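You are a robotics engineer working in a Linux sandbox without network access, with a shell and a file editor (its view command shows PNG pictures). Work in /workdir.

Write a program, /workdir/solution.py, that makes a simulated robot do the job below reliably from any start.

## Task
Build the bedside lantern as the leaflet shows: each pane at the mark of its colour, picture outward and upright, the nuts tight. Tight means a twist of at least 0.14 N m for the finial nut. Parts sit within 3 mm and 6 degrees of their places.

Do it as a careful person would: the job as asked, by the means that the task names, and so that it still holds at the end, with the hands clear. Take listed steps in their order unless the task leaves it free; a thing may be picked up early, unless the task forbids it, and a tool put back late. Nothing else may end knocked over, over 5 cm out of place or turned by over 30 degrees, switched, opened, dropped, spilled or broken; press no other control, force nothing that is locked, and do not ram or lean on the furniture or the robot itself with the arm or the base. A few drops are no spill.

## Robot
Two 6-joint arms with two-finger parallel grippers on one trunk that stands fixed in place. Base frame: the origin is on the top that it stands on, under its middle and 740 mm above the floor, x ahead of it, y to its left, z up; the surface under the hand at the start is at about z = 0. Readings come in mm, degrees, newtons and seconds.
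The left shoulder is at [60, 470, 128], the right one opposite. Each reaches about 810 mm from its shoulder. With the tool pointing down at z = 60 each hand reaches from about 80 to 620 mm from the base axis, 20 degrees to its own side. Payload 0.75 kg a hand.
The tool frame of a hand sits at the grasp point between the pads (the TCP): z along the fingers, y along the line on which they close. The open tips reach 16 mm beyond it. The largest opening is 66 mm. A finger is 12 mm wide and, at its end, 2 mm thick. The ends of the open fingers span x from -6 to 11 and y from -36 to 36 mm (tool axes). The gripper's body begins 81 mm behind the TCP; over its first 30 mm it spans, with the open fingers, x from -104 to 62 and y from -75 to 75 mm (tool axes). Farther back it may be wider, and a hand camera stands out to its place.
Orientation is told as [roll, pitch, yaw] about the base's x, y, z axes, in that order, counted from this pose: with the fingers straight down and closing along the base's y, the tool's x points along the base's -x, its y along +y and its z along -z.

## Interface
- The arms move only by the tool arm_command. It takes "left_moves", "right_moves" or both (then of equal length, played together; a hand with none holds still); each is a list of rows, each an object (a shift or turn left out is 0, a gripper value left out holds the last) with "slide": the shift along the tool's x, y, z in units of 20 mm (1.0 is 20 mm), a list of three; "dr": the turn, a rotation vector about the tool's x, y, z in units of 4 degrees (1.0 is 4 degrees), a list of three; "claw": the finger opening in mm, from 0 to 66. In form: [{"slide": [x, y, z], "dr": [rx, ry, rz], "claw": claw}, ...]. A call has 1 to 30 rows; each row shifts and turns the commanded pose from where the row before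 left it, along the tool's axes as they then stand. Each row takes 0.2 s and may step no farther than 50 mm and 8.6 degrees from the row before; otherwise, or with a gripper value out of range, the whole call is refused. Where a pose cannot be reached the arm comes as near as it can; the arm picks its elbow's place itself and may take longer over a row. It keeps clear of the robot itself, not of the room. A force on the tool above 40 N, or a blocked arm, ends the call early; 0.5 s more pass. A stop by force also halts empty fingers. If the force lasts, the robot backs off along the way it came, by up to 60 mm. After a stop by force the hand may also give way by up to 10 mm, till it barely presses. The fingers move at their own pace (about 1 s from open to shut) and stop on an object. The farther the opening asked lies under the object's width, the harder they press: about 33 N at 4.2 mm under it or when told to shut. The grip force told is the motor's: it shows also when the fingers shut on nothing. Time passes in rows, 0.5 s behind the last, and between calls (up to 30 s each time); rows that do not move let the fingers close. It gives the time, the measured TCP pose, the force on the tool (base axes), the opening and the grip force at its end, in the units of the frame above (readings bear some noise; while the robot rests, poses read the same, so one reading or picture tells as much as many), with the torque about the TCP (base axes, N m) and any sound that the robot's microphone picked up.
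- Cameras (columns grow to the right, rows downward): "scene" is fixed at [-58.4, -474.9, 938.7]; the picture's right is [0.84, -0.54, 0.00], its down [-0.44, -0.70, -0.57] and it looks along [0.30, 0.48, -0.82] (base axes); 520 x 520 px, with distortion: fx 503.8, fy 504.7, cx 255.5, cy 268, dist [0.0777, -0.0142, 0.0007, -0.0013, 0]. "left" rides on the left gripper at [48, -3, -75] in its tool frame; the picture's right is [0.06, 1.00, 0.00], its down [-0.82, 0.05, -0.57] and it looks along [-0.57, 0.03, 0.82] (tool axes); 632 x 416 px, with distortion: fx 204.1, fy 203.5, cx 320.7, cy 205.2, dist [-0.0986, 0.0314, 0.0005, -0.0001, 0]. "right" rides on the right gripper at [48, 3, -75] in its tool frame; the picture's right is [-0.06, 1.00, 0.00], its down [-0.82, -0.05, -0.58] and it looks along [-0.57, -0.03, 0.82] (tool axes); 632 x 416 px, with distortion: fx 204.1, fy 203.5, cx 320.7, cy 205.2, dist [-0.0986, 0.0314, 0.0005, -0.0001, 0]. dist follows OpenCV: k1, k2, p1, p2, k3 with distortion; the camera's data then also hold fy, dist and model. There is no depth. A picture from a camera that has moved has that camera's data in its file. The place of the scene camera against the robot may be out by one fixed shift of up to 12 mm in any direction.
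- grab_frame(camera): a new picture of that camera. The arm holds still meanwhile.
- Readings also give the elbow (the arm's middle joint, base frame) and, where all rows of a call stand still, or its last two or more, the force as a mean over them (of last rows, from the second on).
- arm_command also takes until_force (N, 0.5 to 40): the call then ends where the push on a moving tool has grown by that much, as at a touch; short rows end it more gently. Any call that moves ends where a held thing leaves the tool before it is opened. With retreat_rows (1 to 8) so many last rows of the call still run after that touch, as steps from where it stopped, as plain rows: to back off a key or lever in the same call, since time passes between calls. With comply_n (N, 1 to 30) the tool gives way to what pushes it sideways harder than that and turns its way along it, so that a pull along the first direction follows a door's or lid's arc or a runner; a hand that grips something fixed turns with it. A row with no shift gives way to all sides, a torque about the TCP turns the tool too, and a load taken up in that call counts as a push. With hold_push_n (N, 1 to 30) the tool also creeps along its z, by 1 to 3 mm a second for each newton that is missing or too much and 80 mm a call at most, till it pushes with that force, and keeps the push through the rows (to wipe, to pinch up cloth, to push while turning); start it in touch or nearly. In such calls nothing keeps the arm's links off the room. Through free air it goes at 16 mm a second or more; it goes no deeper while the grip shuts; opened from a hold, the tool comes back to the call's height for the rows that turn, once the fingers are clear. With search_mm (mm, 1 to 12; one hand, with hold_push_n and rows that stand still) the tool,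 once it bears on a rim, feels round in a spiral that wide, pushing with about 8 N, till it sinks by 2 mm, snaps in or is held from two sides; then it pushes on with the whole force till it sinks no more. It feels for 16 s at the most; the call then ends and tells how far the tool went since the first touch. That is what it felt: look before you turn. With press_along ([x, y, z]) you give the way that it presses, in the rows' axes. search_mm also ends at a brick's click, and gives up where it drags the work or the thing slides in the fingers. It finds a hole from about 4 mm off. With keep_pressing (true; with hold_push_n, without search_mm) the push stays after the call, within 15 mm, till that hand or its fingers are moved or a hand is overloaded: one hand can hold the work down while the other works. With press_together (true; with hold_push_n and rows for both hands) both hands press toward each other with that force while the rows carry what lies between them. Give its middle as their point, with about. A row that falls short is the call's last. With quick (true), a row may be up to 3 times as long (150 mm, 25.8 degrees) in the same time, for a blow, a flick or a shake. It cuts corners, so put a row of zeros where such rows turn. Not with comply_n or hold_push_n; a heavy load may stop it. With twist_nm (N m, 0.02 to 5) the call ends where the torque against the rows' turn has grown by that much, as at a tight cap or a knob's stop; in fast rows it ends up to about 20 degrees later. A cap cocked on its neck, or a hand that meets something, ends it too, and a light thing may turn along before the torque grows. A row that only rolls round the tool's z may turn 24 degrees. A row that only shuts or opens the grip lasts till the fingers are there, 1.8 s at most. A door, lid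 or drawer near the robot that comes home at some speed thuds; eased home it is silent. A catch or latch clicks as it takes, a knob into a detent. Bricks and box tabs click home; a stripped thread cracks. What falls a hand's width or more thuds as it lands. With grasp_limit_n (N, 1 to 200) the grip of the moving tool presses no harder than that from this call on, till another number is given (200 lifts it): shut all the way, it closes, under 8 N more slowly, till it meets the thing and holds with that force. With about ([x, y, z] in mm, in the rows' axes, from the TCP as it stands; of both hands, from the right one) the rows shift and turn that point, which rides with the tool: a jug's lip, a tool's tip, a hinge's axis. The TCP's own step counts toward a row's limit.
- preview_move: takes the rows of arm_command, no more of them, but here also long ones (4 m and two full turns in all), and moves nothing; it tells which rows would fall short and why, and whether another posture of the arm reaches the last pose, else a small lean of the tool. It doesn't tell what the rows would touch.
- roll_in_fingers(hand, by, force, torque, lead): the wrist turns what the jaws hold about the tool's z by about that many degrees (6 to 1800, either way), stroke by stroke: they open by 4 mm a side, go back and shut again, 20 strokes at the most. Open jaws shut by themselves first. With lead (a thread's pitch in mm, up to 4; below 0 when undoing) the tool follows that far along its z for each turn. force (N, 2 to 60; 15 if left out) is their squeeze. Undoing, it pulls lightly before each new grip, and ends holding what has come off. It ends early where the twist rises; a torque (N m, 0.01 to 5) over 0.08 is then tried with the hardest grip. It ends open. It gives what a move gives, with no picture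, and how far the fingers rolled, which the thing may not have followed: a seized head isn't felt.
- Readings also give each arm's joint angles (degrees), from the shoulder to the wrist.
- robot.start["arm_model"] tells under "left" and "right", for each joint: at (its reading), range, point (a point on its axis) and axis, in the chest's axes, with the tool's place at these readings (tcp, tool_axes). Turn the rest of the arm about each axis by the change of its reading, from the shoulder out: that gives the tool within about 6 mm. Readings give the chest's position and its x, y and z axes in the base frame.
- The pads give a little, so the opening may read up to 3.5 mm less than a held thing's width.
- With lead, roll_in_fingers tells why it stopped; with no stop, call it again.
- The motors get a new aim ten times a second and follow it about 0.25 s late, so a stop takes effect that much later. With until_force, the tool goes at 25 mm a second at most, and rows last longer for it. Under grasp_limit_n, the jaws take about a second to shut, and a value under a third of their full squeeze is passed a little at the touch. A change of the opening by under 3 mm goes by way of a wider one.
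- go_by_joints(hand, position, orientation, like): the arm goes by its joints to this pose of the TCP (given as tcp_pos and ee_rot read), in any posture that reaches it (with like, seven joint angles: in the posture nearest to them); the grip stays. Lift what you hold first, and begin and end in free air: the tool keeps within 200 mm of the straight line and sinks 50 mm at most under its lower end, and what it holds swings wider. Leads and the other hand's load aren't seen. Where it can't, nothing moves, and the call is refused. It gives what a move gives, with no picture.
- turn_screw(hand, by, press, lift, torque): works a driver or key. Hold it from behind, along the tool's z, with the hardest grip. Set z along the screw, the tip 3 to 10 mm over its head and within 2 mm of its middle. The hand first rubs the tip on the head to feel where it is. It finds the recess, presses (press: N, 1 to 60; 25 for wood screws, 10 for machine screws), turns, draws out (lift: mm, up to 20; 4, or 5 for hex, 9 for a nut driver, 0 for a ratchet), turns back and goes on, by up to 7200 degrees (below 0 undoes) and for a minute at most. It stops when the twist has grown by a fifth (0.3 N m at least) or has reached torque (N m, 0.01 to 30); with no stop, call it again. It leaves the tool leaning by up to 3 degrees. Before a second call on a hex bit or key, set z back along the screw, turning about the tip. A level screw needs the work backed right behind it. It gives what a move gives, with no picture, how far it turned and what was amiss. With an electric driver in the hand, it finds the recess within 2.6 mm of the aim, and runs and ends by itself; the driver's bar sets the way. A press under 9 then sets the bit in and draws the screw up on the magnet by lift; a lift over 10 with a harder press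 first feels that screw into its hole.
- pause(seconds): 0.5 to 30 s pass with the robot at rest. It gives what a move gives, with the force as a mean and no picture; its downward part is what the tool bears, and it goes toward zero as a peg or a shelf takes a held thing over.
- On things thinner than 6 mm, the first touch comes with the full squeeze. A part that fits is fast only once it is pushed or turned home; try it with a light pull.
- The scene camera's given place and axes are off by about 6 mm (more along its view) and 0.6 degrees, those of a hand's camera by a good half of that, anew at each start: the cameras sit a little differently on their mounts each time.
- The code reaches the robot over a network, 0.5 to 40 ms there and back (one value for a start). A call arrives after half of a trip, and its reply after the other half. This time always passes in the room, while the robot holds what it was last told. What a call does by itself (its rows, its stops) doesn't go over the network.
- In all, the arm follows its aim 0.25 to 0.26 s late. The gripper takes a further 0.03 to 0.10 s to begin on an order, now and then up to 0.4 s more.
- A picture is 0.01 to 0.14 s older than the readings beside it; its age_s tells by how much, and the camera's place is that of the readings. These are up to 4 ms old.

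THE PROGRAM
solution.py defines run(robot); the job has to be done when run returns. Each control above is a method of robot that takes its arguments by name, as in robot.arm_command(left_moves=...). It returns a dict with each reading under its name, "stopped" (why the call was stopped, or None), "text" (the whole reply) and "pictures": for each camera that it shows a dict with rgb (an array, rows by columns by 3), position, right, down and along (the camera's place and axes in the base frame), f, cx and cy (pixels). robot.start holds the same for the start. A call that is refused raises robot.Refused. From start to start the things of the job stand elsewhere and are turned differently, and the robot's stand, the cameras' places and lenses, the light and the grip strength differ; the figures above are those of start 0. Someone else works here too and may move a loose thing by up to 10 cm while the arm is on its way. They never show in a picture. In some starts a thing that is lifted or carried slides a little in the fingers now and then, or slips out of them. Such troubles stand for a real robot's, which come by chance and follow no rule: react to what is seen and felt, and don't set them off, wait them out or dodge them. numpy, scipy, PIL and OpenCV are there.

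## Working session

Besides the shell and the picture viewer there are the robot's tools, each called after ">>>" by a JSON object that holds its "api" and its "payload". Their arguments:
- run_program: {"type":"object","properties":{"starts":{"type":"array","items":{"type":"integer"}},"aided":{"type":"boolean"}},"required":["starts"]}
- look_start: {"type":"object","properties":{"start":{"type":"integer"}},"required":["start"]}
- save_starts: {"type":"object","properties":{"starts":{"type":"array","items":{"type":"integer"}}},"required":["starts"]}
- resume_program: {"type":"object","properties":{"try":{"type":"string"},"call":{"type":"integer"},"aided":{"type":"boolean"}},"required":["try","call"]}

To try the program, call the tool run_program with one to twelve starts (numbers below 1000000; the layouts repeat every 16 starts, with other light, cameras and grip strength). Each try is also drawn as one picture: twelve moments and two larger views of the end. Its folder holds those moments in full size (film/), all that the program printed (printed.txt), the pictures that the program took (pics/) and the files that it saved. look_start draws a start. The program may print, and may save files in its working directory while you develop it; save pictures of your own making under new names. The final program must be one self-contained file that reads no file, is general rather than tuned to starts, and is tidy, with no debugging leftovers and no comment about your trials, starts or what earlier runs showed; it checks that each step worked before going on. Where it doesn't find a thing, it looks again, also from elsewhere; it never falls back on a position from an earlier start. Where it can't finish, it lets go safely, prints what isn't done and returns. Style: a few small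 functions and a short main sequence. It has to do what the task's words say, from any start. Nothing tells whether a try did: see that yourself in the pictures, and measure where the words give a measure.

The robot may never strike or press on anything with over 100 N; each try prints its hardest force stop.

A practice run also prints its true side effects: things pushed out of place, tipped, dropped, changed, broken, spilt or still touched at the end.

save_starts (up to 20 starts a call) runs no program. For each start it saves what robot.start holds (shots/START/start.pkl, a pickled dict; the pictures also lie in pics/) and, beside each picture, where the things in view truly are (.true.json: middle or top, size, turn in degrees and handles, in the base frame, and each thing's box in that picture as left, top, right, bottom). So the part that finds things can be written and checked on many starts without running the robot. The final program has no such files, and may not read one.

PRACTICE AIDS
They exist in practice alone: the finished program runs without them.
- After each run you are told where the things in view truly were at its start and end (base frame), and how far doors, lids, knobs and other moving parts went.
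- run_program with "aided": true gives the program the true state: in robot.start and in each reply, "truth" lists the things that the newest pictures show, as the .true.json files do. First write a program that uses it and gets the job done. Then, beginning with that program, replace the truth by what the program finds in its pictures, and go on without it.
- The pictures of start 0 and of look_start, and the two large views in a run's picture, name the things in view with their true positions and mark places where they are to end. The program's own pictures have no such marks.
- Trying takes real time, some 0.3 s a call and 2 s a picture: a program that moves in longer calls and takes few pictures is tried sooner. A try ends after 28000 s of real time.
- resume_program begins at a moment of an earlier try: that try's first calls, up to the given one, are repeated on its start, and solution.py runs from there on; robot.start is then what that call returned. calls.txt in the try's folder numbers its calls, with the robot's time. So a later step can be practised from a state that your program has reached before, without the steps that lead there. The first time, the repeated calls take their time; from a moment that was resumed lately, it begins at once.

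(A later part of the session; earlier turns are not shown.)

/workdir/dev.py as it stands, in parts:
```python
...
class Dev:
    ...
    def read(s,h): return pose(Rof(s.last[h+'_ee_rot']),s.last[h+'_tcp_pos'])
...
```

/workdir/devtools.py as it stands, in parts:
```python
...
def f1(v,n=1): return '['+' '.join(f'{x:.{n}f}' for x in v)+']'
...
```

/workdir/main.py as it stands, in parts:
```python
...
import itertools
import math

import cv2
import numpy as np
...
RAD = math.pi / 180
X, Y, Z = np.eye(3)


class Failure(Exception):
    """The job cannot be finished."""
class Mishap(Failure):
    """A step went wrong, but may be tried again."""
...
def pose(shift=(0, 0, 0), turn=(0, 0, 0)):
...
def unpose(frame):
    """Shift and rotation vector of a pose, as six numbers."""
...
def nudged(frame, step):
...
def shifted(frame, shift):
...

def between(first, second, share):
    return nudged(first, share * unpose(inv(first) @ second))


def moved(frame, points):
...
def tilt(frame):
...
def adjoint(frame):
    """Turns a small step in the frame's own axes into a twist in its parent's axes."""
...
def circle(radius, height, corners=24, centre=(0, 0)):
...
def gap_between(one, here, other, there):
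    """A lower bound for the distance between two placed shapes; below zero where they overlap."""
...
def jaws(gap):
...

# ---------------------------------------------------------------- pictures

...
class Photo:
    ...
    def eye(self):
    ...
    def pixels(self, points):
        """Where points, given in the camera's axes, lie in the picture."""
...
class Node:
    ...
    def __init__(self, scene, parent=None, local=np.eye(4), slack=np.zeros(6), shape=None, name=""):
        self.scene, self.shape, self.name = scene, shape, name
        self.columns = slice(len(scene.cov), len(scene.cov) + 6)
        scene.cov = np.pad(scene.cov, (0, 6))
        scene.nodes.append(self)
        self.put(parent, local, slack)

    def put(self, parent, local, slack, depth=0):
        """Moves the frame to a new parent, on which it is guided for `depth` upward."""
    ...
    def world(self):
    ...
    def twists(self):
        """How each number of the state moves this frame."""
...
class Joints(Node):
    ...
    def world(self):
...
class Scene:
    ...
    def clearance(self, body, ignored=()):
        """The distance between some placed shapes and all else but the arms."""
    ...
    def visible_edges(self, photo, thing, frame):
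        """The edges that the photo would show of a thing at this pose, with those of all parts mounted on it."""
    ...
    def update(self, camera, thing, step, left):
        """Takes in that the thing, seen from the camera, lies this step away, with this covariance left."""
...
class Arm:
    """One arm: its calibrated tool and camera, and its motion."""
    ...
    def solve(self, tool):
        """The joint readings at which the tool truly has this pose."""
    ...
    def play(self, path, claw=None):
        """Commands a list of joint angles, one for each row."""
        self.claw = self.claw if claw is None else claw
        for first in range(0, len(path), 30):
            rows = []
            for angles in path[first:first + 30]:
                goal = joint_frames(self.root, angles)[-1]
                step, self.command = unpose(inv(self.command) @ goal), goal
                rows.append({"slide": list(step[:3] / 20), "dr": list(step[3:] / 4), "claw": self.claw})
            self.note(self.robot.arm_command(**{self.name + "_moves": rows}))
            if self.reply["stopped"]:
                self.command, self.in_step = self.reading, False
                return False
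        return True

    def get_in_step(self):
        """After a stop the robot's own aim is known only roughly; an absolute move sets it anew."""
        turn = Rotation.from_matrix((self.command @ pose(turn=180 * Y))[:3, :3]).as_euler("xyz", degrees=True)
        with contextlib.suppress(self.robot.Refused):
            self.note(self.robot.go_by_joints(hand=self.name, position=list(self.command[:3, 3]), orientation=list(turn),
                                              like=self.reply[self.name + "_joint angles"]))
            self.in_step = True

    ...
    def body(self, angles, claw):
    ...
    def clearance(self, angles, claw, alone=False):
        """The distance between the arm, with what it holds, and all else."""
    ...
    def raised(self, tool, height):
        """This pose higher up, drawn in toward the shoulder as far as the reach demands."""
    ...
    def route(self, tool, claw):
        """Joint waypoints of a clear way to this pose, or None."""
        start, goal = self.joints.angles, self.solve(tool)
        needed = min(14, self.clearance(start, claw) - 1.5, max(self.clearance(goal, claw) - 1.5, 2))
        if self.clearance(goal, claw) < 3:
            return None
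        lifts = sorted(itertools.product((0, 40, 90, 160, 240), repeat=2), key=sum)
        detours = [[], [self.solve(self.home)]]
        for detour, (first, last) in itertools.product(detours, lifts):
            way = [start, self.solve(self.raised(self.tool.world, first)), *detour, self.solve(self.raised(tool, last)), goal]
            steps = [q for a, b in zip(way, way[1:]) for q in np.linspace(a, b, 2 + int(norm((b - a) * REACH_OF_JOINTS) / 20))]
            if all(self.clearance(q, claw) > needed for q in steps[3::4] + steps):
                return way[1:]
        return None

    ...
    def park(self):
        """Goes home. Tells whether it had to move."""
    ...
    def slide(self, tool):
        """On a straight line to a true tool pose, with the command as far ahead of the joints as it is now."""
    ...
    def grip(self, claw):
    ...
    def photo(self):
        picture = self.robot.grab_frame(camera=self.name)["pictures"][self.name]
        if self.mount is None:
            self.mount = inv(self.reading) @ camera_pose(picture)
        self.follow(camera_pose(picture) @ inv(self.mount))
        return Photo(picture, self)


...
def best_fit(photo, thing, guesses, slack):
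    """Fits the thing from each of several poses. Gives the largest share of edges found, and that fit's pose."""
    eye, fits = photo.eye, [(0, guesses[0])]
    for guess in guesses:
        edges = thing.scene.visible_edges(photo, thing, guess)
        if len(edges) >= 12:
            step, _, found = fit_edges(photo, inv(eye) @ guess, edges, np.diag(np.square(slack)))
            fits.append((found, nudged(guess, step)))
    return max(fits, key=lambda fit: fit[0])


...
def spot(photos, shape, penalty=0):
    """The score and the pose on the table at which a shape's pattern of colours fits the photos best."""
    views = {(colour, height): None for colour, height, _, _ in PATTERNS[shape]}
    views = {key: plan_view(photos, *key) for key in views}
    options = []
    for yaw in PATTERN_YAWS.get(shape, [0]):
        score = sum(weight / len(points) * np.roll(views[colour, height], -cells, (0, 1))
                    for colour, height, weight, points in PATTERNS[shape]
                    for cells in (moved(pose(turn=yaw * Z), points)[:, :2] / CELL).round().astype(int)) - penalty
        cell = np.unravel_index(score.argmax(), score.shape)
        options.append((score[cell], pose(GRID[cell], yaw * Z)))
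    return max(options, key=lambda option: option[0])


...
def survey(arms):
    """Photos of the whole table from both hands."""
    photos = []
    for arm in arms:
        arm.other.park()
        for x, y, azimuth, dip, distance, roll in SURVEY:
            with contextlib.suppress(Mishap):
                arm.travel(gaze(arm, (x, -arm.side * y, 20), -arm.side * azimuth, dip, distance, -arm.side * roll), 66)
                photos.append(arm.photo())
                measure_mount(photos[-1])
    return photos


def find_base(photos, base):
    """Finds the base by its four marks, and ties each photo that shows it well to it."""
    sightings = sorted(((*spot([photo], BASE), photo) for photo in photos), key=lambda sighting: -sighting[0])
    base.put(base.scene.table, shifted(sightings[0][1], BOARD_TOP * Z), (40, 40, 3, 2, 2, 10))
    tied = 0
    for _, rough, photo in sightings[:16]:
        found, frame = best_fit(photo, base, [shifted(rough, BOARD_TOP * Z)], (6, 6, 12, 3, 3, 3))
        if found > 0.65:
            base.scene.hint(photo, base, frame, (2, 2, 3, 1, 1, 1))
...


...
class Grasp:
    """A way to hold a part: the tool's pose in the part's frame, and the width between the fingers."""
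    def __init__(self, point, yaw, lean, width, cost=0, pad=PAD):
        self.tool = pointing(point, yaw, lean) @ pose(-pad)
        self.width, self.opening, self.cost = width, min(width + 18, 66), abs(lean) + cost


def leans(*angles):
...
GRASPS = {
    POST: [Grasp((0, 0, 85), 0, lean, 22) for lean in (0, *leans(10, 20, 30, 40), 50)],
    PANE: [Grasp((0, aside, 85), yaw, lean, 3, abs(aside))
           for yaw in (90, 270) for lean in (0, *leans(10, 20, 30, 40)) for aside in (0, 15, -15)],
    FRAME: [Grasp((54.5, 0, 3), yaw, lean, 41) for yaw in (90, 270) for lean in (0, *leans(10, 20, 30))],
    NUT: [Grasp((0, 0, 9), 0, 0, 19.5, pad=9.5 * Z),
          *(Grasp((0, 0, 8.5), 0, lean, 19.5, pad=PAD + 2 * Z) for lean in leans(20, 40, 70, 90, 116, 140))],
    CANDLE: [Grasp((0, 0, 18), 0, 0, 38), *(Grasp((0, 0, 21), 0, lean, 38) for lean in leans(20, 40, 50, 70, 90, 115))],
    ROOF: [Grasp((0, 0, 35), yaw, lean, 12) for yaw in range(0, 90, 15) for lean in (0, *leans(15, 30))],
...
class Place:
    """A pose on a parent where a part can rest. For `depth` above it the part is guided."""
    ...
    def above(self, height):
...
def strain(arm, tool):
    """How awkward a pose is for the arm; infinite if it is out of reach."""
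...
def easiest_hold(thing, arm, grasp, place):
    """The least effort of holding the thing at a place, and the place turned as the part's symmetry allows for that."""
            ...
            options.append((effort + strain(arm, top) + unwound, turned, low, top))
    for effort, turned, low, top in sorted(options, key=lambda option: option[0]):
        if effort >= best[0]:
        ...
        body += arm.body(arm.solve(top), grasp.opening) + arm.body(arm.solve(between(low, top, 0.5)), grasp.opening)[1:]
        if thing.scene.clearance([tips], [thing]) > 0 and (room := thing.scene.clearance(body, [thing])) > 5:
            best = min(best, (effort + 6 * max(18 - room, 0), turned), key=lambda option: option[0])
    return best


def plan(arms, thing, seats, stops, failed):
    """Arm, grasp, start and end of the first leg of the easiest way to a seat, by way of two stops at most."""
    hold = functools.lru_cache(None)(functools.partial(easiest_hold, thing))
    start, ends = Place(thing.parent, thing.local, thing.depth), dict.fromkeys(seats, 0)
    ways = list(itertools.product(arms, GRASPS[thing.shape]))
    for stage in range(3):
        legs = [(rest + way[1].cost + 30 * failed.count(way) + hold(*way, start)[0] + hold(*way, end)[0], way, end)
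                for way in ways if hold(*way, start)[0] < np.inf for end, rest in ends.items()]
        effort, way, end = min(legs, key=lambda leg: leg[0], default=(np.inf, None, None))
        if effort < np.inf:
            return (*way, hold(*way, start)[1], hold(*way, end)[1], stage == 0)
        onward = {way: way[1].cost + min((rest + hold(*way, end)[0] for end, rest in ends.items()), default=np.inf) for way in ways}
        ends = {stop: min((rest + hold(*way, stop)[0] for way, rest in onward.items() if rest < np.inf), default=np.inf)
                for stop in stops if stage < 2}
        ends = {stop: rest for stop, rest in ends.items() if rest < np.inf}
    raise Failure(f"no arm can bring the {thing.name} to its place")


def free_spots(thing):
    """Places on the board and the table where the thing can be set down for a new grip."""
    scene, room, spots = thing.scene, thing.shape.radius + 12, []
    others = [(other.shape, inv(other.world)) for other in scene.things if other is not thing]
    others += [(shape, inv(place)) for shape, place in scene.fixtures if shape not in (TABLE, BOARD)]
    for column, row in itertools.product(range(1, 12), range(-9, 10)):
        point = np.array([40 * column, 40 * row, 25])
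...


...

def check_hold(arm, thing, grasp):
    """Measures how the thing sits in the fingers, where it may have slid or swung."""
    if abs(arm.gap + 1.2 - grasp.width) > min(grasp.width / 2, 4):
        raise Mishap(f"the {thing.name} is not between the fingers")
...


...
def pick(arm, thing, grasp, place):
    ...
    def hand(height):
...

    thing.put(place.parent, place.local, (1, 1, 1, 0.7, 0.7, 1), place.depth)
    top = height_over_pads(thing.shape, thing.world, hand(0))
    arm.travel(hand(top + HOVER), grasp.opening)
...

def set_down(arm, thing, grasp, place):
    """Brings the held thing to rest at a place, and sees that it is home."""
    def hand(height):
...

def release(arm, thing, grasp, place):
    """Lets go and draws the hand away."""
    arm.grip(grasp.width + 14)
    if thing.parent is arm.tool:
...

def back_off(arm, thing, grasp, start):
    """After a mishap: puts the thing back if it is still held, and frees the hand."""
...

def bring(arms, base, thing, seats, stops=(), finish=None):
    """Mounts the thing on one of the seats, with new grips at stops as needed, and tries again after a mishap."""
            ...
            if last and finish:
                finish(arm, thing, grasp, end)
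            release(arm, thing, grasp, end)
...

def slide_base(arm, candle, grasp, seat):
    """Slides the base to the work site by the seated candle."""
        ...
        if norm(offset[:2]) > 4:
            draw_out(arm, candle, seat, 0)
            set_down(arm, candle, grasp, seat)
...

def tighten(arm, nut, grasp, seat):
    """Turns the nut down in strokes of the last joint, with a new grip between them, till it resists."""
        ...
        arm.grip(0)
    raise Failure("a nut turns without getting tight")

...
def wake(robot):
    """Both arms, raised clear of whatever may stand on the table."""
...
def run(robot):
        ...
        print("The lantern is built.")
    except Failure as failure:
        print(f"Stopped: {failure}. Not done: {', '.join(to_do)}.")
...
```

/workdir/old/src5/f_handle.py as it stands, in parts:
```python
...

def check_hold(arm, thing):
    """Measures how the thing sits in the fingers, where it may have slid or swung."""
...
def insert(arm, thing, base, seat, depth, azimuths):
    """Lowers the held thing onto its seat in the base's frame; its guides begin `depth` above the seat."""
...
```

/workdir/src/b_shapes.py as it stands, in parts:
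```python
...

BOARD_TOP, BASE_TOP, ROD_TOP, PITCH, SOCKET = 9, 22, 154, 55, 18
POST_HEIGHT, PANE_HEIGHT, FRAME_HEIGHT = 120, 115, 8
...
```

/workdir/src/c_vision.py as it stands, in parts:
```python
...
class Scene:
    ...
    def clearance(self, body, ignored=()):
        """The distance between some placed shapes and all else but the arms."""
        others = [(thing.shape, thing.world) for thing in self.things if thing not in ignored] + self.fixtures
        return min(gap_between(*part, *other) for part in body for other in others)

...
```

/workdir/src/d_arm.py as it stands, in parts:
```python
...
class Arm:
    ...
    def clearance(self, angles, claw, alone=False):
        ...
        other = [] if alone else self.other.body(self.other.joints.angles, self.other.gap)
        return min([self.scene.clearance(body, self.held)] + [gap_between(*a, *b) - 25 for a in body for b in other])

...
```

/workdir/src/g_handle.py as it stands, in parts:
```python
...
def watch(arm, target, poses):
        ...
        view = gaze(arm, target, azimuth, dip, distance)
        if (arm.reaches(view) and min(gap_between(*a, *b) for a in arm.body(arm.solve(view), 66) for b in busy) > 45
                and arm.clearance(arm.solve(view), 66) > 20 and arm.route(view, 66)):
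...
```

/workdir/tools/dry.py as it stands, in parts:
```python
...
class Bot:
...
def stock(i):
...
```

```bash
cat /tmp/d0.txt /tmp/d1.txt; ps aux | grep dry | head
```

```text
0 cand:r-0/13 site[273 27][0 0] post:l-30/105 post:l-20/8 post:l-20/10 post:l-0/3 yell:l-10/21>[219 38 31] yell:r-10/61 gree:l+20/70 red:l-10/0 blue:l-0/24 fram:r-0/4 nut:r-0/39 nut:r-0/55 nut:r-20/0>[216 39 156](13s) nut:l-0/34 nut:r-20/0>[216 39 156](14s) nut:l-0/43 roof:r-15/12 | The lantern is built.  1087 calls 1258s cpu 57s
1 cand:r-0/0>[120 -40 1] cand:l-0/0 site[269 176][-56 -24] post:l-10/2 post:l-0/3 post:l-0/5 post:l-0/3 yell:l-0/0 gree:l-0/0 red:l-0/3 blue:l-0/7 fram:l-0/8 nut:l+20/2>[328 176 156](16s) nut:l-0/33 nut:r-0/0>[120 -40 1](15s) nut:l-0/33 nut:r-0/0>[120 -40 1](15s) nut:l-0/34 nut:r-116/19>[284 -127 24]lie(74s) nut:l+70/11>[212 176 156](9s) nut:l-0/34 roof:l-0/0 | The lantern is built.  1141 calls 1335s cpu 159s
2 cand:r-50/7>[40 200 1](24s) cand:l-0/0 site[261 15][0 0] post:l-30/94 post:l-20/18 post:l-10/12 post:l-0/7 gree:l-10/18>[206 15 31] gree:r-10/34 blue:l-10/43 yell:l-10/4 red:l-0/16 fram:r-0/0 nut:r-0/35 nut:r-0/51 nut:r-20/0>[80 120 1](11s) nut:r-0/23>[203 15 156](11s) nut:l-0/36 nut:r-20/0>[80 120 1](11s) nut:r-0/23>[203 15 156](12s) nut:l-0/39 roof:r-15/3 | Trying again: the right arm finds no clear way. Trying again: the right arm finds no clear way. The lantern is built.  1162 calls 1380s cpu 109s
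3 cand:l-20/0>[40 160 1](13s) cand:l-0/13 site[229 8][-96 8] post:l-30/140 post:l-20/17 post:l-10/6 post:l-0/3 yell:l-10/25>[174 8 31] yell:r-10/15 gree:l-10/46 red:l-10/3 blue:l-0/12 fram:r-0/0 nut:r-0/33 nut:r-0/38 nut:r-0/10>[171 8 156](10s) nut:l-0/34 nut:r-0/10>[171 8 156](10s) nut:l-0/35 roof:r-15/0 | The lantern is built.  1116 calls 1298s cpu 65s
4 cand:l-50/66>[40 -200 1](20s) cand:r-0/13 site[229 8][-96 8] post:l-30/140 post:l-20/17 post:l-10/6 post:l-0/3 yell:l-10/25>[174 8 31] yell:r-10/15 gree:l-10/46 red:l-10/3 blue:l-0/12 fram:r-0/0 nut:r-0/57 nut:r-0/38 nut:r-0/10>[171 8 156](10s) nut:l-0/34 nut:r+70/35>[229 -50 156](92s) nut:r-0/10>[171 8 156](26s) nut:l-0/35 roof:r-15/1 | The lantern is built.  1137 calls 1329s cpu 181s
8 cand:l-0/4 site[240 9][-112 -24] post:r-40/38 post:r-40/38 post:r-50/60 post:l-30/82 post:l-20/25 post:l-10/0 post:l-0/11 blue:l-10/25>[186 -1 31] blue:r-10/14 red:l-10/33 gree:l-10/9 yell:l-0/8 fram:r-0/0 nut:r-0/33 nut:r-0/51 nut:r-0/6>[183 -2 156](12s) nut:l-0/42 nut:r-0/6>[183 -2 156](13s) nut:l-0/42 roof:r+30/7 | Trying again: the right arm finds no clear way. Trying again: the right arm finds no clear way. Trying again: the right arm finds no clear way. The lantern is built.  1126 calls 1332s cpu 60s
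9 cand:r-0/13 site[229 8][-96 8] post:l-30/140 post:l-20/17 post:l-10/6 post:l-0/3 yell:l-10/25>[174 8 31] yell:r-10/15 gree:l-10/46 red:l-10/3 blue:l-0/12 fram:r-0/0 nut:r-0/39 nut:r-0/38 nut:r-0/10>[171 8 156](11s) nut:l-0/34 nut:r-0/10>[171 8 156](11s) nut:l-0/35 roof:r-15/0 | The lantern is built.  1096 calls 1269s cpu 54s
10 cand:r-0/45 site[245 11][-136 24] post:l-20/13>[176 -24 27] post:r-10/6 post:l-20/9 post:l-20/6 post:l-0/2 blue:l-10/0>[193 28 31] blue:r-10/50 red:l+20/74 gree:l-10/0 yell:l-0/29 fram:r-0/0 nut:r-0/33 nut:r-0/34 nut:r-20/0>[190 29 156](11s) nut:l-0/34 nut:r-20/0>[190 29 156](11s) nut:l-0/47 roof:r-15/13 | The lantern is built.  1135 calls 1316s cpu 53s
11 cand:l-0/123 site[261 8][-64 8] post:l-30/155 post:l-20/24 post:l-20/0 post:l-0/10 yell:l-10/31>[210 7 31] yell:r-10/27 gree:l-10/56 red:l-10/9 blue:l+10/12 fram:r-0/0 nut:r-0/36 nut:r-0/48 nut:r-20/0>[80 120 1](9s) nut:l-0/34 nut:r-20/0>[80 120 1](10s) nut:l-0/41 roof:r-30/4 | The lantern is built.  1100 calls 1290s cpu 59s
12 | Stopped: no arm can bring the candle to its place. Not done: candle, posts, panes, top frame, nuts, roof.  31 calls 74s cpu 16s
13 cand:r-0/12 site[245 1][72 8] post:l-20/18>[174 -31 27] post:r-10/0 post:l-20/14 post:l-20/12 post:l-0/6 blue:l-10/3>[193 21 31] blue:r-10/34 red:l+20/85 gree:l-10/3 yell:l-10/24 fram:r-0/0 nut:r-0/34 nut:r-0/34 nut:r-140/0>[436 -47 24]lie(78s) nut:l+70/26>[265 55 156](8s) nut:l-0/32 nut:r+20/14>[190 22 156](12s) nut:l-0/62 roof:r-15/10 | The lantern is built.  1153 calls 1366s cpu 129s
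14 cand:r-40/6>[40 200 1](10s) cand:r+40/27>[40 -200 1](11s) cand:r-0/0 site[242 0][40 0] post:l-20/15>[164 -23 27] post:r-10/1 post:l-20/13 post:l-20/11 post:l-0/5 blue:l-10/19>[189 26 31] blue:r-10/22 gree:l-20/74 red:l-10/15 yell:l-10/1 fram:r-0/0 nut:r-0/33 nut:r-0/33 nut:r-20/0>[187 27 156](11s) nut:l-0/33 nut:r-20/0>[187 27 156](11s) nut:l-0/73 roof:r-15/11 | Trying again: the right arm finds no clear way. The lantern is built.  1179 calls 1415s cpu 79s
15 cand:r-0/34 site[250 -8][56 -16] post:l-30/81 post:r-50/39 post:l-30/84 post:l-10/5 post:l-10/3 yell:l-10/56>[200 -31 31] yell:r-10/1 red:l-10/34 gree:l-10/43 blue:l-0/16 fram:r-0/0 nut:r-0/33 nut:r-0/55 nut:r-0/65 nut:r-20/0>[225 45 156](12s) nut:l-0/33 roof:r-15/0 | Trying again: the right arm finds no clear way. The lantern is built.  1083 calls 1260s cpu 45s
agent     6090  0.0  0.0   4320  2664 ?        S    23:43   0:00 grep dry
```

```bash
cd /workdir; kill -INT 6071; sleep 2; tail -30 /tmp/d0.txt | cut -c1-200 | tail -26
```

```text
0 cand:r-0/13 site[273 27][0 0] post:l-30/105 post:l-20/8 post:l-20/10 post:l-0/3 yell:l-10/21>[219 38 31] yell:r-10/61 gree:l+20/70 red:l-10/0 blue:l-0/24 fram:r-0/4 nut:r-0/39 nut:r-0/55 nut:r-20/0>
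1 cand:r-0/0>[120 -40 1] cand:l-0/0 site[269 176][-56 -24] post:l-10/2 post:l-0/3 post:l-0/5 post:l-0/3 yell:l-0/0 gree:l-0/0 red:l-0/3 blue:l-0/7 fram:l-0/8 nut:l+20/2>[328 176 156](16s) nut:l-0/33 n
2 cand:r-50/7>[40 200 1](24s) cand:l-0/0 site[261 15][0 0] post:l-30/94 post:l-20/18 post:l-10/12 post:l-0/7 gree:l-10/18>[206 15 31] gree:r-10/34 blue:l-10/43 yell:l-10/4 red:l-0/16 fram:r-0/0 nut:r-
3 cand:l-20/0>[40 160 1](13s) cand:l-0/13 site[229 8][-96 8] post:l-30/140 post:l-20/17 post:l-10/6 post:l-0/3 yell:l-10/25>[174 8 31] yell:r-10/15 gree:l-10/46 red:l-10/3 blue:l-0/12 fram:r-0/0 nut:r
4 cand:l-50/66>[40 -200 1](20s) cand:r-0/13 site[229 8][-96 8] post:l-30/140 post:l-20/17 post:l-10/6 post:l-0/3 yell:l-10/25>[174 8 31] yell:r-10/15 gree:l-10/46 red:l-10/3 blue:l-0/12 fram:r-0/0 nut
```

```bash
cd /workdir; pkill -f dry.py; export OMP_NUM_THREADS=1; cat > /tmp/h.py <<'E'
import faulthandler,sys,runpy
faulthandler.dump_traceback_later(60,exit=True)
sys.argv=['dry.py']+sys.argv[1:]
runpy.run_path('/workdir/tools/dry.py',run_name='__main__')
E
timeout 100 python3 /tmp/h.py 5 2>&1 | cut -c1-200 | head -30
```

```text
5 cand:l-0/20 site[227 26][-48 -24] post:l-20/36 post:l-20/6 post:l-10/6 post:l+10/9 yell:l-10/23>[177 29 31] yell:r-10/41 gree:l-10/32 red:l-10/0 blue:l-0/10 fram:r-0/0 nut:r-0/37 nut:r-0/50 nut:r-20
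```

```bash
cd /workdir; export OMP_NUM_THREADS=1; cat > /tmp/l12.py <<'E'
import sys; sys.path[:0]=['/workdir','/workdir/tools']
import dry
from dry import *
dry.OUT=[]
b=Bot(12); arms=M.wake(b); M.survey=lambda a:0
base,parts=stock(12)(arms); c=parts[0]; sc=c.scene
print(c.world)
R=[]
for arm in arms:
  for h in (14,21,28):
    for lean in range(-170,180,10):
        g=Grasp((0,0,h),0,lean,38)
        for spin in range(0,360,15):
            T=c.world@pose(turn=spin*Z)@g.tool
            if T[2,2]>-.2: continue
            s=strain(arm,T)
            if s==np.inf: continue
            for op in (48,56):
                B=arm.body(arm.solve(T),op); B2=arm.body(arm.solve(shifted(T,45*Z)),op)
                R.append((round(sc.clearance(B[:1],[c]),1),round(sc.clearance(B[1:],[c]),1),round(sc.clearance(B2,[c]),1),arm.name,h,lean,spin,op,round(s),f1(T[:3,2],2)))
R.sort(key=lambda r:-min(r[0]+5,r[1],r[2]))
for r in R[:30]: print(*r)
E
python3 /tmp/l12.py
```

```text
[[-0.09 -0.   -1.   56.89]
 [ 0.99  0.05 -0.09 67.53]
 [ 0.05 -1.   -0.   19.  ]
 [ 0.    0.    0.    1.  ]]
3.8 11.5 11.7 left 14 90 120 48 14 [0.04 -0.45 -0.89]
1.1 11.5 11.0 left 14 90 120 56 14 [0.04 -0.45 -0.89]
0.1 17.3 15.8 left 14 80 135 48 24 [0.23 -0.64 -0.73]
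0.1 17.3 12.4 left 21 80 135 48 23 [0.23 -0.64 -0.73]
-0.2 10.5 14.9 left 14 70 135 48 10 [0.40 -0.60 -0.70]
-0.2 10.5 11.0 left 21 70 135 48 10 [0.40 -0.60 -0.70]
-0.1 4.8 9.4 left 21 90 120 48 14 [0.04 -0.45 -0.89]
-0.2 17.3 10.1 left 28 80 135 48 21 [0.23 -0.64 -0.73]
-1.1 8.5 8.8 left 14 100 105 48 2 [-0.16 -0.22 -0.96]
-1.1 8.5 8.8 right 14 100 105 48 37 [-0.16 -0.22 -0.96]
-1.5 4.9 4.2 left 28 110 120 48 18 [-0.30 -0.45 -0.84]
0.0 3.3 7.3 left 14 -100 285 48 0 [-0.16 -0.22 -0.96]
-1.3 3.3 7.3 left 14 -100 285 56 0 [-0.16 -0.22 -0.96]
0.0 3.3 7.3 right 14 -100 285 48 36 [-0.16 -0.22 -0.96]
-1.3 3.3 7.3 right 14 -100 285 56 36 [-0.16 -0.22 -0.96]
-2.1 10.5 8.5 left 28 70 135 48 9 [0.40 -0.60 -0.70]
-2.2 7.3 11.8 left 21 -70 315 48 25 [0.40 -0.60 -0.70]
-2.2 12.1 8.5 left 28 -70 315 48 25 [0.40 -0.60 -0.70]
-2.3 4.4 8.6 left 21 110 105 48 5 [-0.32 -0.22 -0.92]
-2.3 4.4 8.6 right 21 110 105 48 39 [-0.32 -0.22 -0.92]
-2.4 3.9 4.6 left 14 110 90 48 3 [-0.35 0.02 -0.94]
-2.4 3.9 4.6 right 14 110 90 48 4 [-0.35 0.02 -0.94]
-0.9 2.4 9.2 left 14 60 135 48 8 [0.55 -0.53 -0.64]
-2.6 17.3 15.8 left 14 80 135 56 24 [0.23 -0.64 -0.73]
-2.6 17.3 10.5 left 21 80 135 56 23 [0.23 -0.64 -0.73]
-2.6 17.3 9.7 left 28 80 135 56 21 [0.23 -0.64 -0.73]
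-2.6 7.4 8.1 left 28 100 120 48 19 [-0.13 -0.46 -0.88]
-2.7 4.7 12.3 left 14 -60 315 48 24 [0.55 -0.53 -0.64]
-2.7 4.7 9.4 left 21 -60 315 48 24 [0.55 -0.53 -0.64]
-2.8 10.5 14.4 left 14 70 135 56 10 [0.40 -0.60 -0.70]
```

```bash
cd /workdir && python3 - <<'E'
import re
def sub(f,a,b):
    s=open(f).read(); assert s.count(a)==1,(f,a,s.count(a)); open(f,'w').write(s.replace(a,b))
f='src/f_plan.py'
sub(f,'''*(Grasp((0, 0, 21), 0, lean, 38) for lean in leans(20, 40, 50, 70, 90, 115))],''','''*(Grasp((0, 0, 21), 0, lean, 38) for lean in leans(20, 40, 50, 70, 115)),
             *(Grasp((0, 0, 14), 0, lean, 38) for lean in leans(80, 90))],''')
sub(f,'min(width + 18, 66)','width + min(18, 50 - width / 1.05)')
sub(f,'width + min(18, 50 - width / 1.05)','width + 16')
sub(f,'''        if thing.scene.clearance([tips], [thing]) > 0 and (room := thing.scene.clearance(body, [thing])) > 5:
            best = min(best, (effort + 6 * max(18 - room, 0), turned), key=lambda option: option[0])
''','''        if (leeway := thing.scene.clearance([tips], [thing])) > -3 and (room := thing.scene.clearance(body, [thing])) > 5:
            best = min(best, (effort + 40 * max(1 - leeway, 0) + 6 * max(18 - room, 0), turned), key=first)
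''')
sub(f,'sorted(options, key=lambda option: option[0])','sorted(options, key=first)')
s=open(f).read(); a=s.index('def plan('); b=s.index('def free_spots')
s=s[:a]+'''def plan(arms, thing, seats, stops, failed):
    """Arm, grasp, start and end of the first leg of the easiest way to a seat, by way of two stops at most."""
    hold = functools.lru_cache(None)(functools.partial(easiest_hold, thing))
    start, ends = Place(thing.parent, thing.local, thing.depth), [(0, seat) for seat in seats]
    ways = list(itertools.product(arms, GRASPS[thing.shape]))

    def onward(way):
        best = (np.inf, None)
        for rest, end in ends:
            if rest < best[0]:
                best = min(best, (rest + hold(*way, end)[0], end), key=first)
        return best[0] + way[1].cost + 30 * failed.count(way), best[1]

    for stage in range(3):
        legs = [(hold(*way, start)[0] + onward(way)[0], way) for way in ways if hold(*way, start)[0] < np.inf]
        effort, way = min(legs, key=first, default=(np.inf, None))
        if effort < np.inf:
            return (*way, hold(*way, start)[1], hold(*way, onward(way)[1])[1], stage == 0)
        rests = [(rest, way) for way in ways if stage < 2 and (rest := onward(way)[0]) < np.inf]
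        ends = sorted(((min(rest + hold(*way, stop)[0] for rest, way in rests), stop) for stop in stops if rests), key=first)
    raise Failure(f"no arm can bring the {thing.name} to its place")


'''+s[b:]; open(f,'w').write(s)
sub('src/a_geometry.py','X, Y, Z = np.eye(3)\n','X, Y, Z = np.eye(3)\nfirst = operator.itemgetter(0)\n')
sub('src/a_geometry.py','import math\n','import math\nimport operator\n')
sub('src/a_geometry.py','''def between(first, second, share):
    return nudged(first, share * unpose(inv(first) @ second))''','''def between(start, end, share):
    return nudged(start, share * unpose(inv(start) @ end))''')
f='src/d_arm.py'
sub(f,'''        for first in range(0, len(path), 30):
            rows = []
            for angles in path[first:first + 30]:''','''        for batch in itertools.batched(path, 30):
            rows = []
            for angles in batch:''')
sub(f,'''for detour, (first, last) in itertools.product(detours, lifts):
            way = [start, self.solve(self.raised(self.tool.world, first)), *detour, self.solve(self.raised(tool, last)), goal]''','''for detour, (up, down) in itertools.product(detours, lifts):
            way = [start, self.solve(self.raised(self.tool.world, up)), *detour, self.solve(self.raised(tool, down)), goal]''')
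f='src/e_look.py'
sub(f,'max(fits, key=lambda fit: fit[0])','max(fits, key=first)')
sub(f,'max(options, key=lambda option: option[0])','max(options, key=first)')
sub(f,'key=lambda sighting: -sighting[0])','key=first, reverse=True)')
# the grasp rides with the thing
f='src/g_handle.py'; s=open(f).read()
for a,b in [('def check_hold(arm, thing, grasp)','def check_hold(arm, thing)'),('check_hold(arm, thing, grasp)','check_hold(arm, thing)'),
 ('set_down(arm, thing, grasp, ','set_down(arm, thing, '),('release(arm, thing, grasp, ','release(arm, thing, '),('back_off(arm, thing, grasp, ','back_off(arm, thing, '),('finish(arm, thing, grasp, ','finish(arm, thing, '),
 ('arm.gap + 1.2 - grasp.width) > min(grasp.width / 2, 4)','arm.gap + 1.2 - thing.grasp.width) > min(thing.grasp.width / 2, 4)'),('arm.grip(grasp.width + 14)','arm.grip(thing.grasp.opening)'),
 ('    thing.put(place.parent, place.local, (1, 1, 1, 0.7, 0.7, 1), place.depth)\n','    thing.grasp = grasp\n    thing.put(place.parent, place.local, (1, 1, 1, 0.7, 0.7, 1), place.depth)\n')]:
    assert a in s,a; s=s.replace(a,b)
a=s.index('def back_off'); b=s.index('def bring')
s=s[:a]+'''def back_off(arm, thing, place):
    """After a mishap: puts the thing back, or else on a free spot, if it is still held, and frees the hand."""
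    if thing.parent is arm.tool and arm.gap > thing.grasp.width / 2 - 0.5:
        arm.slide(shifted(arm.tool.world, 30 * Z))
        spots = sorted((easiest_hold(thing, arm, thing.grasp, spot) for spot in free_spots(thing)), key=first)
        for place in [place] + [spot for _, spot in spots[:3]]:
            with contextlib.suppress(Mishap):
                set_down(arm, thing, place)
                break
    release(arm, thing, place)


'''+s[b:]; open(f,'w').write(s)
f='src/h_steps.py'; s=open(f).read()
for a,b in [('candle, grasp, seat','candle, seat'),('nut, grasp, seat','nut, seat'),('raise Failure("a nut turns','raise Mishap("a nut turns'),('except Failure as failure','except (Failure, robot.Refused) as failure'),
 ('''        with contextlib.suppress(Mishap):
            arm.park()''','''        with contextlib.suppress(Mishap, robot.Refused):
            arm.grip(max(arm.gap + 10, arm.claw) if arm.held else arm.claw)
            arm.park()''')]:
    assert a in s,a; s=s.replace(a,b)
s=s.replace('''            arm.grip(max(arm.gap + 10, arm.claw) if arm.held else arm.claw)
''','')
open(f,'w').write(s)
sub('src/c_vision.py','self.scene, self.shape, self.name = scene, shape, name','self.scene, self.shape, self.name, self.grasp = scene, shape, name, None')
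E
python3 --version; ./build.sh
cat > devtools.py <<'E'
import sys,pickle,json,time,glob,traceback
sys.path[:0]=['/workdir','/workdir/tools']
import main as M
from main import *
np.set_printoptions(suppress=True,linewidth=200,precision=2)
def draw(photo,things,sc=2,flip=True):
    s=photo.arm.scene; im=cv2.resize((255*(photo.rgb/255.)**.7).astype(np.uint8)[...,::-1],None,fx=sc,fy=sc,interpolation=cv2.INTER_CUBIC); eye=photo.eye
    for t in things:
        E=s.visible_edges(photo,t,t.world)
        for u in photo.pixels(moved(inv(eye)@t.world,E[:,0])): cv2.circle(im,tuple(np.int32(((u+.5)*sc-.5)*16)),10,(0,255,0),-1,cv2.LINE_AA,4)
    return im[::-1,::-1].copy() if flip else im
class Fake:
    def __init__(s,i): s.start=pickle.load(open(f'/workdir/shots/{i}/start.pkl','rb'))
def sd(scene,a,b):
    e=inv(adjoint(a.world))@(a.twists()-b.twists()); return np.sqrt(np.diag(e@scene.cov@e.T))
TRUTH={}
class Rec:
    """counts calls, so that a state can be saved for resume_program"""
    def __init__(s,robot,n=0): s.__dict__['r']=robot; s.__dict__['n']=[n]
    def __getattr__(s,k):
        if k in('start','Refused'): return getattr(s.r,k)
        def call(**kw):
            s.n[0]+=1; r=getattr(s.r,k)(**kw)
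            if k=='grab_frame' and r.get('truth'): TRUTH['now']=r['truth']
            if k=='go_by_joints': log(s.n[0],'  go_by_joints',kw['hand'],r['stopped'],'clock',r['clock'])
            return r
        return call
SHAPES={v:k for k,v in vars(M).items() if isinstance(v,Shape)}
def shape_named(n): return getattr(M,n) if isinstance(n,str) else jaws(n)
def save(name,robot,state):
    import copyreg
    copyreg.pickle(Rec,lambda o:(int,()))
    copyreg.pickle(Shape,lambda o:(shape_named,(SHAPES.get(o,66),)))
    for a in state['arms']: a.reply={k:v for k,v in a.reply.items() if k!='pictures'}
    pickle.dump(dict(state,n=robot.n[0]),open(name+'.pkl','wb')); log('saved',name,'at call',robot.n[0])
def load(path,robot=None):
    st=pickle.load(open(path,'rb'))
    for a in st['arms']: a.robot=robot
    if robot: robot.n[0]=st['n']
    return st
LOG=[None]
def log(*a):
    if LOG[0] is None: LOG[0]=open('log.txt','w')
    print(*a,file=LOG[0],flush=True)
def f1(v,n=1): return '['+' '.join(f'{x:.{n}f}' for x in v)+']'
def true_of(t):
    c=moved(t.world,t.shape.middle); T=[x for x in TRUTH.get('now',()) if x['name'].endswith(t.name.split()[-1])]
    if not T: return ''
    x=min(T,key=lambda x:norm(x['centre']-c)); return f"true{f1(x['centre'],0)}y{x.get('yaw')}t{x.get('tilt')} d{f1(x['centre']-c,0)}"
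def hook(robot,st,pictures=True):
    look0,carry0,plan0,play0,inspect0,site0,bring0=M.look,M.carry,M.plan,M.Arm.play,M.inspect,M.work_site,M.bring
    def look(photo,things=None):
        sc=photo.arm.scene; before={t:inv(photo.eye)@t.world for t in sc.things}; r=look0(photo,things)
        log(robot.n[0],' look',photo.arm.name[0],*[f"{t.name.replace(' pane','')}:{v:.2f}/{norm(unpose(inv(before[t])@inv(photo.eye)@t.world)[:3]):.1f}" for t,v in r.items()])
        if pictures and 'parts' in st: cv2.imwrite(f'o{robot.n[0]:04d}{photo.arm.name[0]}.jpg',draw(photo,list(r)),[cv2.IMWRITE_JPEG_QUALITY,80])
        return r
    def carry(arm,thing,place,h):
        r=carry0(arm,thing,place,h); log(robot.n[0],'  carry',round(h,1),'->',round(r,1),f1(unpose(inv(place.above(h))@thing.world)),'F',f1(arm.force,0),'gap',arm.gap,arm.reply['stopped'] or ''); return r
    def plan(arms,t,*a,**k):
        t0=time.process_time(); r=plan0(arms,t,*a,**k); lean=round(tilt(r[1].tool@pose(turn=180*Y)))*np.sign(r[1].tool[2,0])
        log(robot.n[0],'PLAN',t.name,f1(t.world[:3,3],0),r[0].name,'lean',lean,'effort',[round(easiest_hold(t,r[0],r[1],p)[0]) for p in r[2:4]],'to',f1(r[3].above(0)[:3,3],0),'last' if r[4] else 'STOP',round(time.process_time()-t0,1),'s'); return r
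    def inspect(arms,t):
        r=inspect0(arms,t); log(robot.n[0],'INSPECT',t.name,r,f1(t.world[:3,3]),'tilt',round(tilt(t.world)),true_of(t)); return r
    def site(arms,b):
        r=site0(arms,b); log('SITE',f1(r),'from',f1(unpose(b.world))); return r
    def bring(arms,base,t,*a,**k):
        r=bring0(arms,base,t,*a,**k); st['done']=st.get('done',0)+1; log(robot.n[0],'DONE',t.name,'t',arms[0].reply['clock'],'cpu',round(time.process_time()),'base',f1(unpose(base.world))); save('s%02d'%st['done'],robot,st); return r
    J=open('joints.txt','w')
    def play(arm,path,*a,**k):
        a0,q0=arm.aim,arm.joints.angles; r=play0(arm,path,*a,**k)
        print(robot.n[0],arm.name[0],len(path),f"{arm.reply['clock']:.1f}",'d',f1(arm.aim-a0,2),'lead',f1(arm.aim-arm.joints.angles,2),'q',f1(arm.joints.angles,0),'p',f1(arm.tool.world[:3,3]),'F',f1(arm.force,0),'M',f1(arm.reply[arm.name+'_moment'],2),'gap',arm.gap,arm.reply[arm.name+'_grip_force'],*[l for l in arm.reply['text'].split('\n') if not l.startswith(('left_','right_','clock','chest','left joints','right joints','stops so far'))],file=J,flush=True)
        if not r: log(robot.n[0],'STOPPED',arm.name,arm.reply['stopped'])
        return r
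    M.look,M.carry,M.plan,M.Arm.play,M.inspect,M.work_site,M.bring=look,carry,plan,play,inspect,site,bring
    for n in ('pick','set_down','release','watch','check_hold','tighten','slide_base','back_off'):
        def wrap(f,n=n):
            def g(arm,*a,**k):
                try: r=f(arm,*a,**k)
                except Failure as e: log(robot.n[0],'MISHAP in',n,e); raise
                t=a[0]; log(robot.n[0],n.upper(),arm.name[0],'t',arm.reply['clock'],'gap',arm.gap,f1(arm.tool.world[:3,3]),*((f1(unpose(t.local@t.grasp.tool if t.parent is arm.tool else t.local)),true_of(t)) if isinstance(t,Node) else ())); return r
            return g
        setattr(M,n,wrap(getattr(M,n)))
    stock0=M.take_stock
    def take_stock(arms):
        st['arms']=arms; r=stock0(arms); st['base'],st['parts']=r; log(robot.n[0],'STOCK',*[t.name+f1(t.world[:3,3],0) for t in arms[0].scene.things]); save('s00',robot,st); return r
    M.take_stock=take_stock
@contextlib.contextmanager
def guard(robot,st):
    try: yield
    except Exception as e:
        tb=e.__traceback__; loc={}
        while tb:
            loc.update({k:v for k,v in tb.tb_frame.f_locals.items() if isinstance(v,(np.ndarray,Node,Arm,Grasp,Place,float))}); tb=tb.tb_next
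        log(traceback.format_exc()); print('CRASH',repr(e)); save('crash',robot,dict(st,loc=loc))
def explain(a,way,claw=66):
    sc=a.scene; held=a.held
    for p,q_ in zip(way,way[1:]):
      for q in np.linspace(p,q_,6):
        body=a.body(q,claw); body+=[(t.shape,body[0][1]@t.local) for t in held]
        obs=[(t.shape,t.world,t.name) for t in sc.things if t not in held]+[(*f,SHAPES[f[0]]) for i,f in enumerate(sc.fixtures)]+[(*b,'other') for b in a.other.body(a.other.joints.angles,a.other.gap)]
        g=sorted((round(gap_between(*b,*o[:2])),i,o[2]) for o in obs for i,b in enumerate(body))
        print(f1(body[0][1][:3,3],0),f1(q,0),g[:3])
def full(robot):
    robot=Rec(robot); st={}; hook(robot,st)
    with guard(robot,st): M.run(robot)
    log('END',robot.n[0],'cpu',round(time.process_time()))
E
cat > solution.py <<'E'
import sys; sys.path.insert(0,'/workdir')
from devtools import full as run
E
export OMP_NUM_THREADS=1; (timeout 500 python3 tools/dry.py 12 6 > /tmp/d0.txt 2>&1 & timeout 500 python3 tools/dry.py 7 4 > /tmp/d1.txt 2>&1; wait; cat /tmp/d0.txt /tmp/d1.txt)
```

```text
Python 3.13.15
12 cand:l-90/92>[350 57 29]lie(20s) cand:r+40/48>[160 -240 10](6s) cand:r-0/0 site[225 0][0 0] post:r-20/34 post:r-20/34 post:r-30/60 post:r-20/34 post:r-30/60 post:l-30/97 post:l-20/25 post:l-10/8 post:l+10/8 yell:l-10/34>[170 0 31] yell:r-10/6 gree:l+10/54 red:l-10/6 blue:l-0/16 fram:r-0/0 nut:r-0/62 nut:r-0/33 nut:r-0/5>[167 0 156](4s) nut:l-0/38 nut:r-0/5>[167 0 156](4s) nut:l-0/38 roof:r-15/0 | Trying again: the right arm finds no clear way. Trying again: the right arm finds no clear way. Trying again: the right arm finds no clear way. Trying again: the right arm finds no clear way. Trying again: the right arm finds no clear way. The lantern is built.  1181 calls 1442s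 cpu 78s
6 cand:r-40/4>[40 200 1](6s) | Stopped: the right arm finds no clear way. Not done: candle, posts, panes, top frame, nuts, roof.  49 calls 101s cpu 10s
7 cand:r-0/0 site[244 -11][0 0] post:r-30/0 post:r-20/37 post:r-30/0 post:r-20/37 post:r-40/47 post:r-30/0 post:r-20/37 post:r-40/47 | Trying again: the right arm finds no clear way. Trying again: the right arm finds no clear way. Trying again: the right arm finds no clear way. Trying again: the right arm finds no clear way. Trying again: the right arm finds no clear way. Trying again: the right arm finds no clear way. Trying again: the right arm finds no clear way. Trying again: the right arm finds no clear way. Stopped: the post could not be mounted. Not done: posts, panes, top frame, nuts, roof.  134 calls 298s cpu 12s
4 cand:l-50/66>[40 -200 1](26s) cand:r-0/13 site[229 8][-96 8] post:l-30/140 post:l-20/17 post:l-10/6 post:l-0/3 yell:l-10/25>[174 8 31] yell:r-10/15 gree:l-10/46 red:l-10/3 blue:l-0/12 fram:r-0/0 nut:r-0/57 nut:r-0/38 nut:r-0/10>[171 8 156](7s) nut:l-0/34 nut:r+70/118>[171 8 156](9s) nut:l-0/35 roof:r-15/1 | The lantern is built.  1119 calls 1313s cpu 78s
```

```bash
cd /workdir && python3 - <<'E'
def sub(f,a,b):
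    s=open(f).read(); assert s.count(a)==1,(f,a,s.count(a)); open(f,'w').write(s.replace(a,b))
f='src/f_plan.py'
sub(f,'''        if (leeway := thing.scene.clearance([tips], [thing])) > -3 and (room := thing.scene.clearance(body, [thing])) > 5:
''','''        if ((leeway := thing.scene.clearance([tips], [thing])) > -3 and (room := thing.scene.clearance(body, [thing])) > 5
                and gap_among(body, arm.other.body(arm.other.solve(arm.other.home), 66)) > 60):
''')
sub('src/b_shapes.py','''BOARD_TOP, BASE_TOP,''','''def gap_among(these, those):
    return min((gap_between(*one, *other) for one in these for other in those), default=np.inf)


BOARD_TOP, BASE_TOP,''')
sub('src/c_vision.py','''        others = [(thing.shape, thing.world) for thing in self.things if thing not in ignored] + self.fixtures
        return min(gap_between(*part, *other) for part in body for other in others)''','''        return gap_among(body, [(thing.shape, thing.world) for thing in self.things if thing not in ignored] + self.fixtures)''')
sub('src/d_arm.py','''min([self.scene.clearance(body, self.held)] + [gap_between(*a, *b) - 25 for a in body for b in other])''','''min(self.scene.clearance(body, self.held), gap_among(body, other) - 25)''')
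sub('src/g_handle.py','''min(gap_between(*a, *b) for a in arm.body(arm.solve(view), 66) for b in busy) > 45''','''gap_among(arm.body(arm.solve(view), 66), busy) > 45''')
E
./build.sh; export OMP_NUM_THREADS=1; (timeout 550 python3 tools/dry.py 12 6 2 14 > /tmp/d0.txt 2>&1 & timeout 550 python3 tools/dry.py 7 8 15 1 13 > /tmp/d1.txt 2>&1; wait; cat /tmp/d0.txt /tmp/d1.txt)
```

```text
12 cand:l-90/92>[350 57 29]lie(20s) cand:r+40/48>[160 -240 10](6s) cand:r-0/0 site[225 0][0 0] | Stopped: no arm can bring the post to its place. Not done: posts, panes, top frame, nuts, roof.  98 calls 180s cpu 32s
6 cand:r-40/7>[400 -80 10](8s) cand:r-0/4 site[240 8][-24 0] post:l-30/72>[173 -31 27] post:r-20/0 post:l-30/19 post:l-20/6 post:l-0/2 gree:l+10/23>[187 22 31] gree:r-10/22 blue:l+20/88 yell:l-0/13 red:l-10/13 fram:r-0/0 nut:r-0/33 nut:r-0/33 nut:r-20/0>[184 23 156](8s) nut:l-0/34 nut:r-20/0>[184 23 156](8s) nut:l-0/44 roof:r-15/5 | The lantern is built.  1146 calls 1342s cpu 56s
2 cand:r+40/14>[40 -200 1](21s) cand:r-0/10 site[261 15][0 0] post:l-30/94 post:l-30/64 post:l-10/12 post:l-0/7 gree:l-10/18>[206 15 31] gree:r-10/34 blue:l-10/43 yell:l-10/4 red:l-0/16 fram:r-0/0 nut:r-0/35 nut:r-0/51 nut:r-20/0>[80 120 1](7s) nut:r-0/23>[203 15 156](6s) nut:l-0/36 nut:r-20/0>[80 120 1](7s) nut:r-0/23>[203 15 156](7s) nut:l-0/39 roof:r-15/3 | Trying again: the right arm finds no clear way. Trying again: the right arm finds no clear way. The lantern is built.  1162 calls 1376s cpu 95s
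14 cand:r-40/10>[400 -80 10](7s) cand:r-0/0 site[242 0][40 0] post:l-20/20>[164 -23 27] post:r-10/1 post:l-20/13 post:l-30/4 post:l-0/5 blue:l+20/192 gree:l+40/144 red:l-10/15 yell:l-10/0 fram:r-0/0 nut:r-0/33 nut:r-0/33 nut:r-20/0>[187 27 156](7s) nut:l-0/33 nut:r-20/0>[187 27 156](8s) nut:l-0/73 roof:r-15/11 | The lantern is built.  1117 calls 1316s cpu 51s
7 cand:r-0/0 site[244 -11][0 0] post:l-20/4>[179 31 27] post:r+20/125 post:l-20/4>[179 31 27] post:r+20/117 post:l-10/9 post:l+10/25 yell:l-10/12>[190 -22 31] yell:r-0/55 gree:l-10/49 red:l-10/12 blue:l-0/37 fram:r-0/0 nut:r-0/114 nut:r-0/49 nut:r-0/78 nut:r-40/6>[232 46 156](6s) nut:l-0/35 roof:r-15/0 | The lantern is built.  1138 calls 1321s cpu 39s
8 cand:l-0/4 site[240 9][-112 -24] post:l-30/82 | Stopped: no arm can bring the post to its place. Not done: posts, panes, top frame, nuts, roof.  94 calls 160s cpu 6s
15 cand:r-0/40 site[250 -8][56 -16] post:l-10/5>[177 19 27] post:r-30/1 post:l-30/84 post:l-10/5 post:l-10/3 yell:l-0/18>[227 42 31] yell:r-20/110 red:l+30/159 gree:l-10/43 blue:l-10/14 fram:r-0/0 nut:r-0/33 nut:r-0/55 nut:r-0/65 nut:r-20/0>[225 45 156](8s) nut:l-0/33 roof:r-15/3 | The lantern is built.  1110 calls 1285s cpu 38s
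1 cand:r-0/0>[120 -40 1] cand:l-0/0 site[269 176][-56 -24] post:l-10/2 post:l-0/3 post:l-0/5 post:l-0/3 yell:l-0/0 gree:l-0/0 red:l-0/3 blue:l-0/7 fram:l-0/8 nut:l+20/2>[328 176 156](8s) nut:l-0/33 nut:r-0/0>[240 0 10](7s) nut:l-0/33 nut:r-0/0>[240 0 10](7s) nut:l-0/34 nut:r-116/47>[288 -40 24]lie(88s) nut:l+70/17>[212 176 156](15s) nut:l-0/34 roof:l-0/0 | The lantern is built.  1142 calls 1336s cpu 154s
13 cand:r-0/12 site[245 1][72 8] post:l-20/16>[316 33 27] post:r-30/72 | Stopped: no arm can bring the post to its place. Not done: posts, panes, top frame, nuts, roof.  126 calls 200s cpu 6s
```

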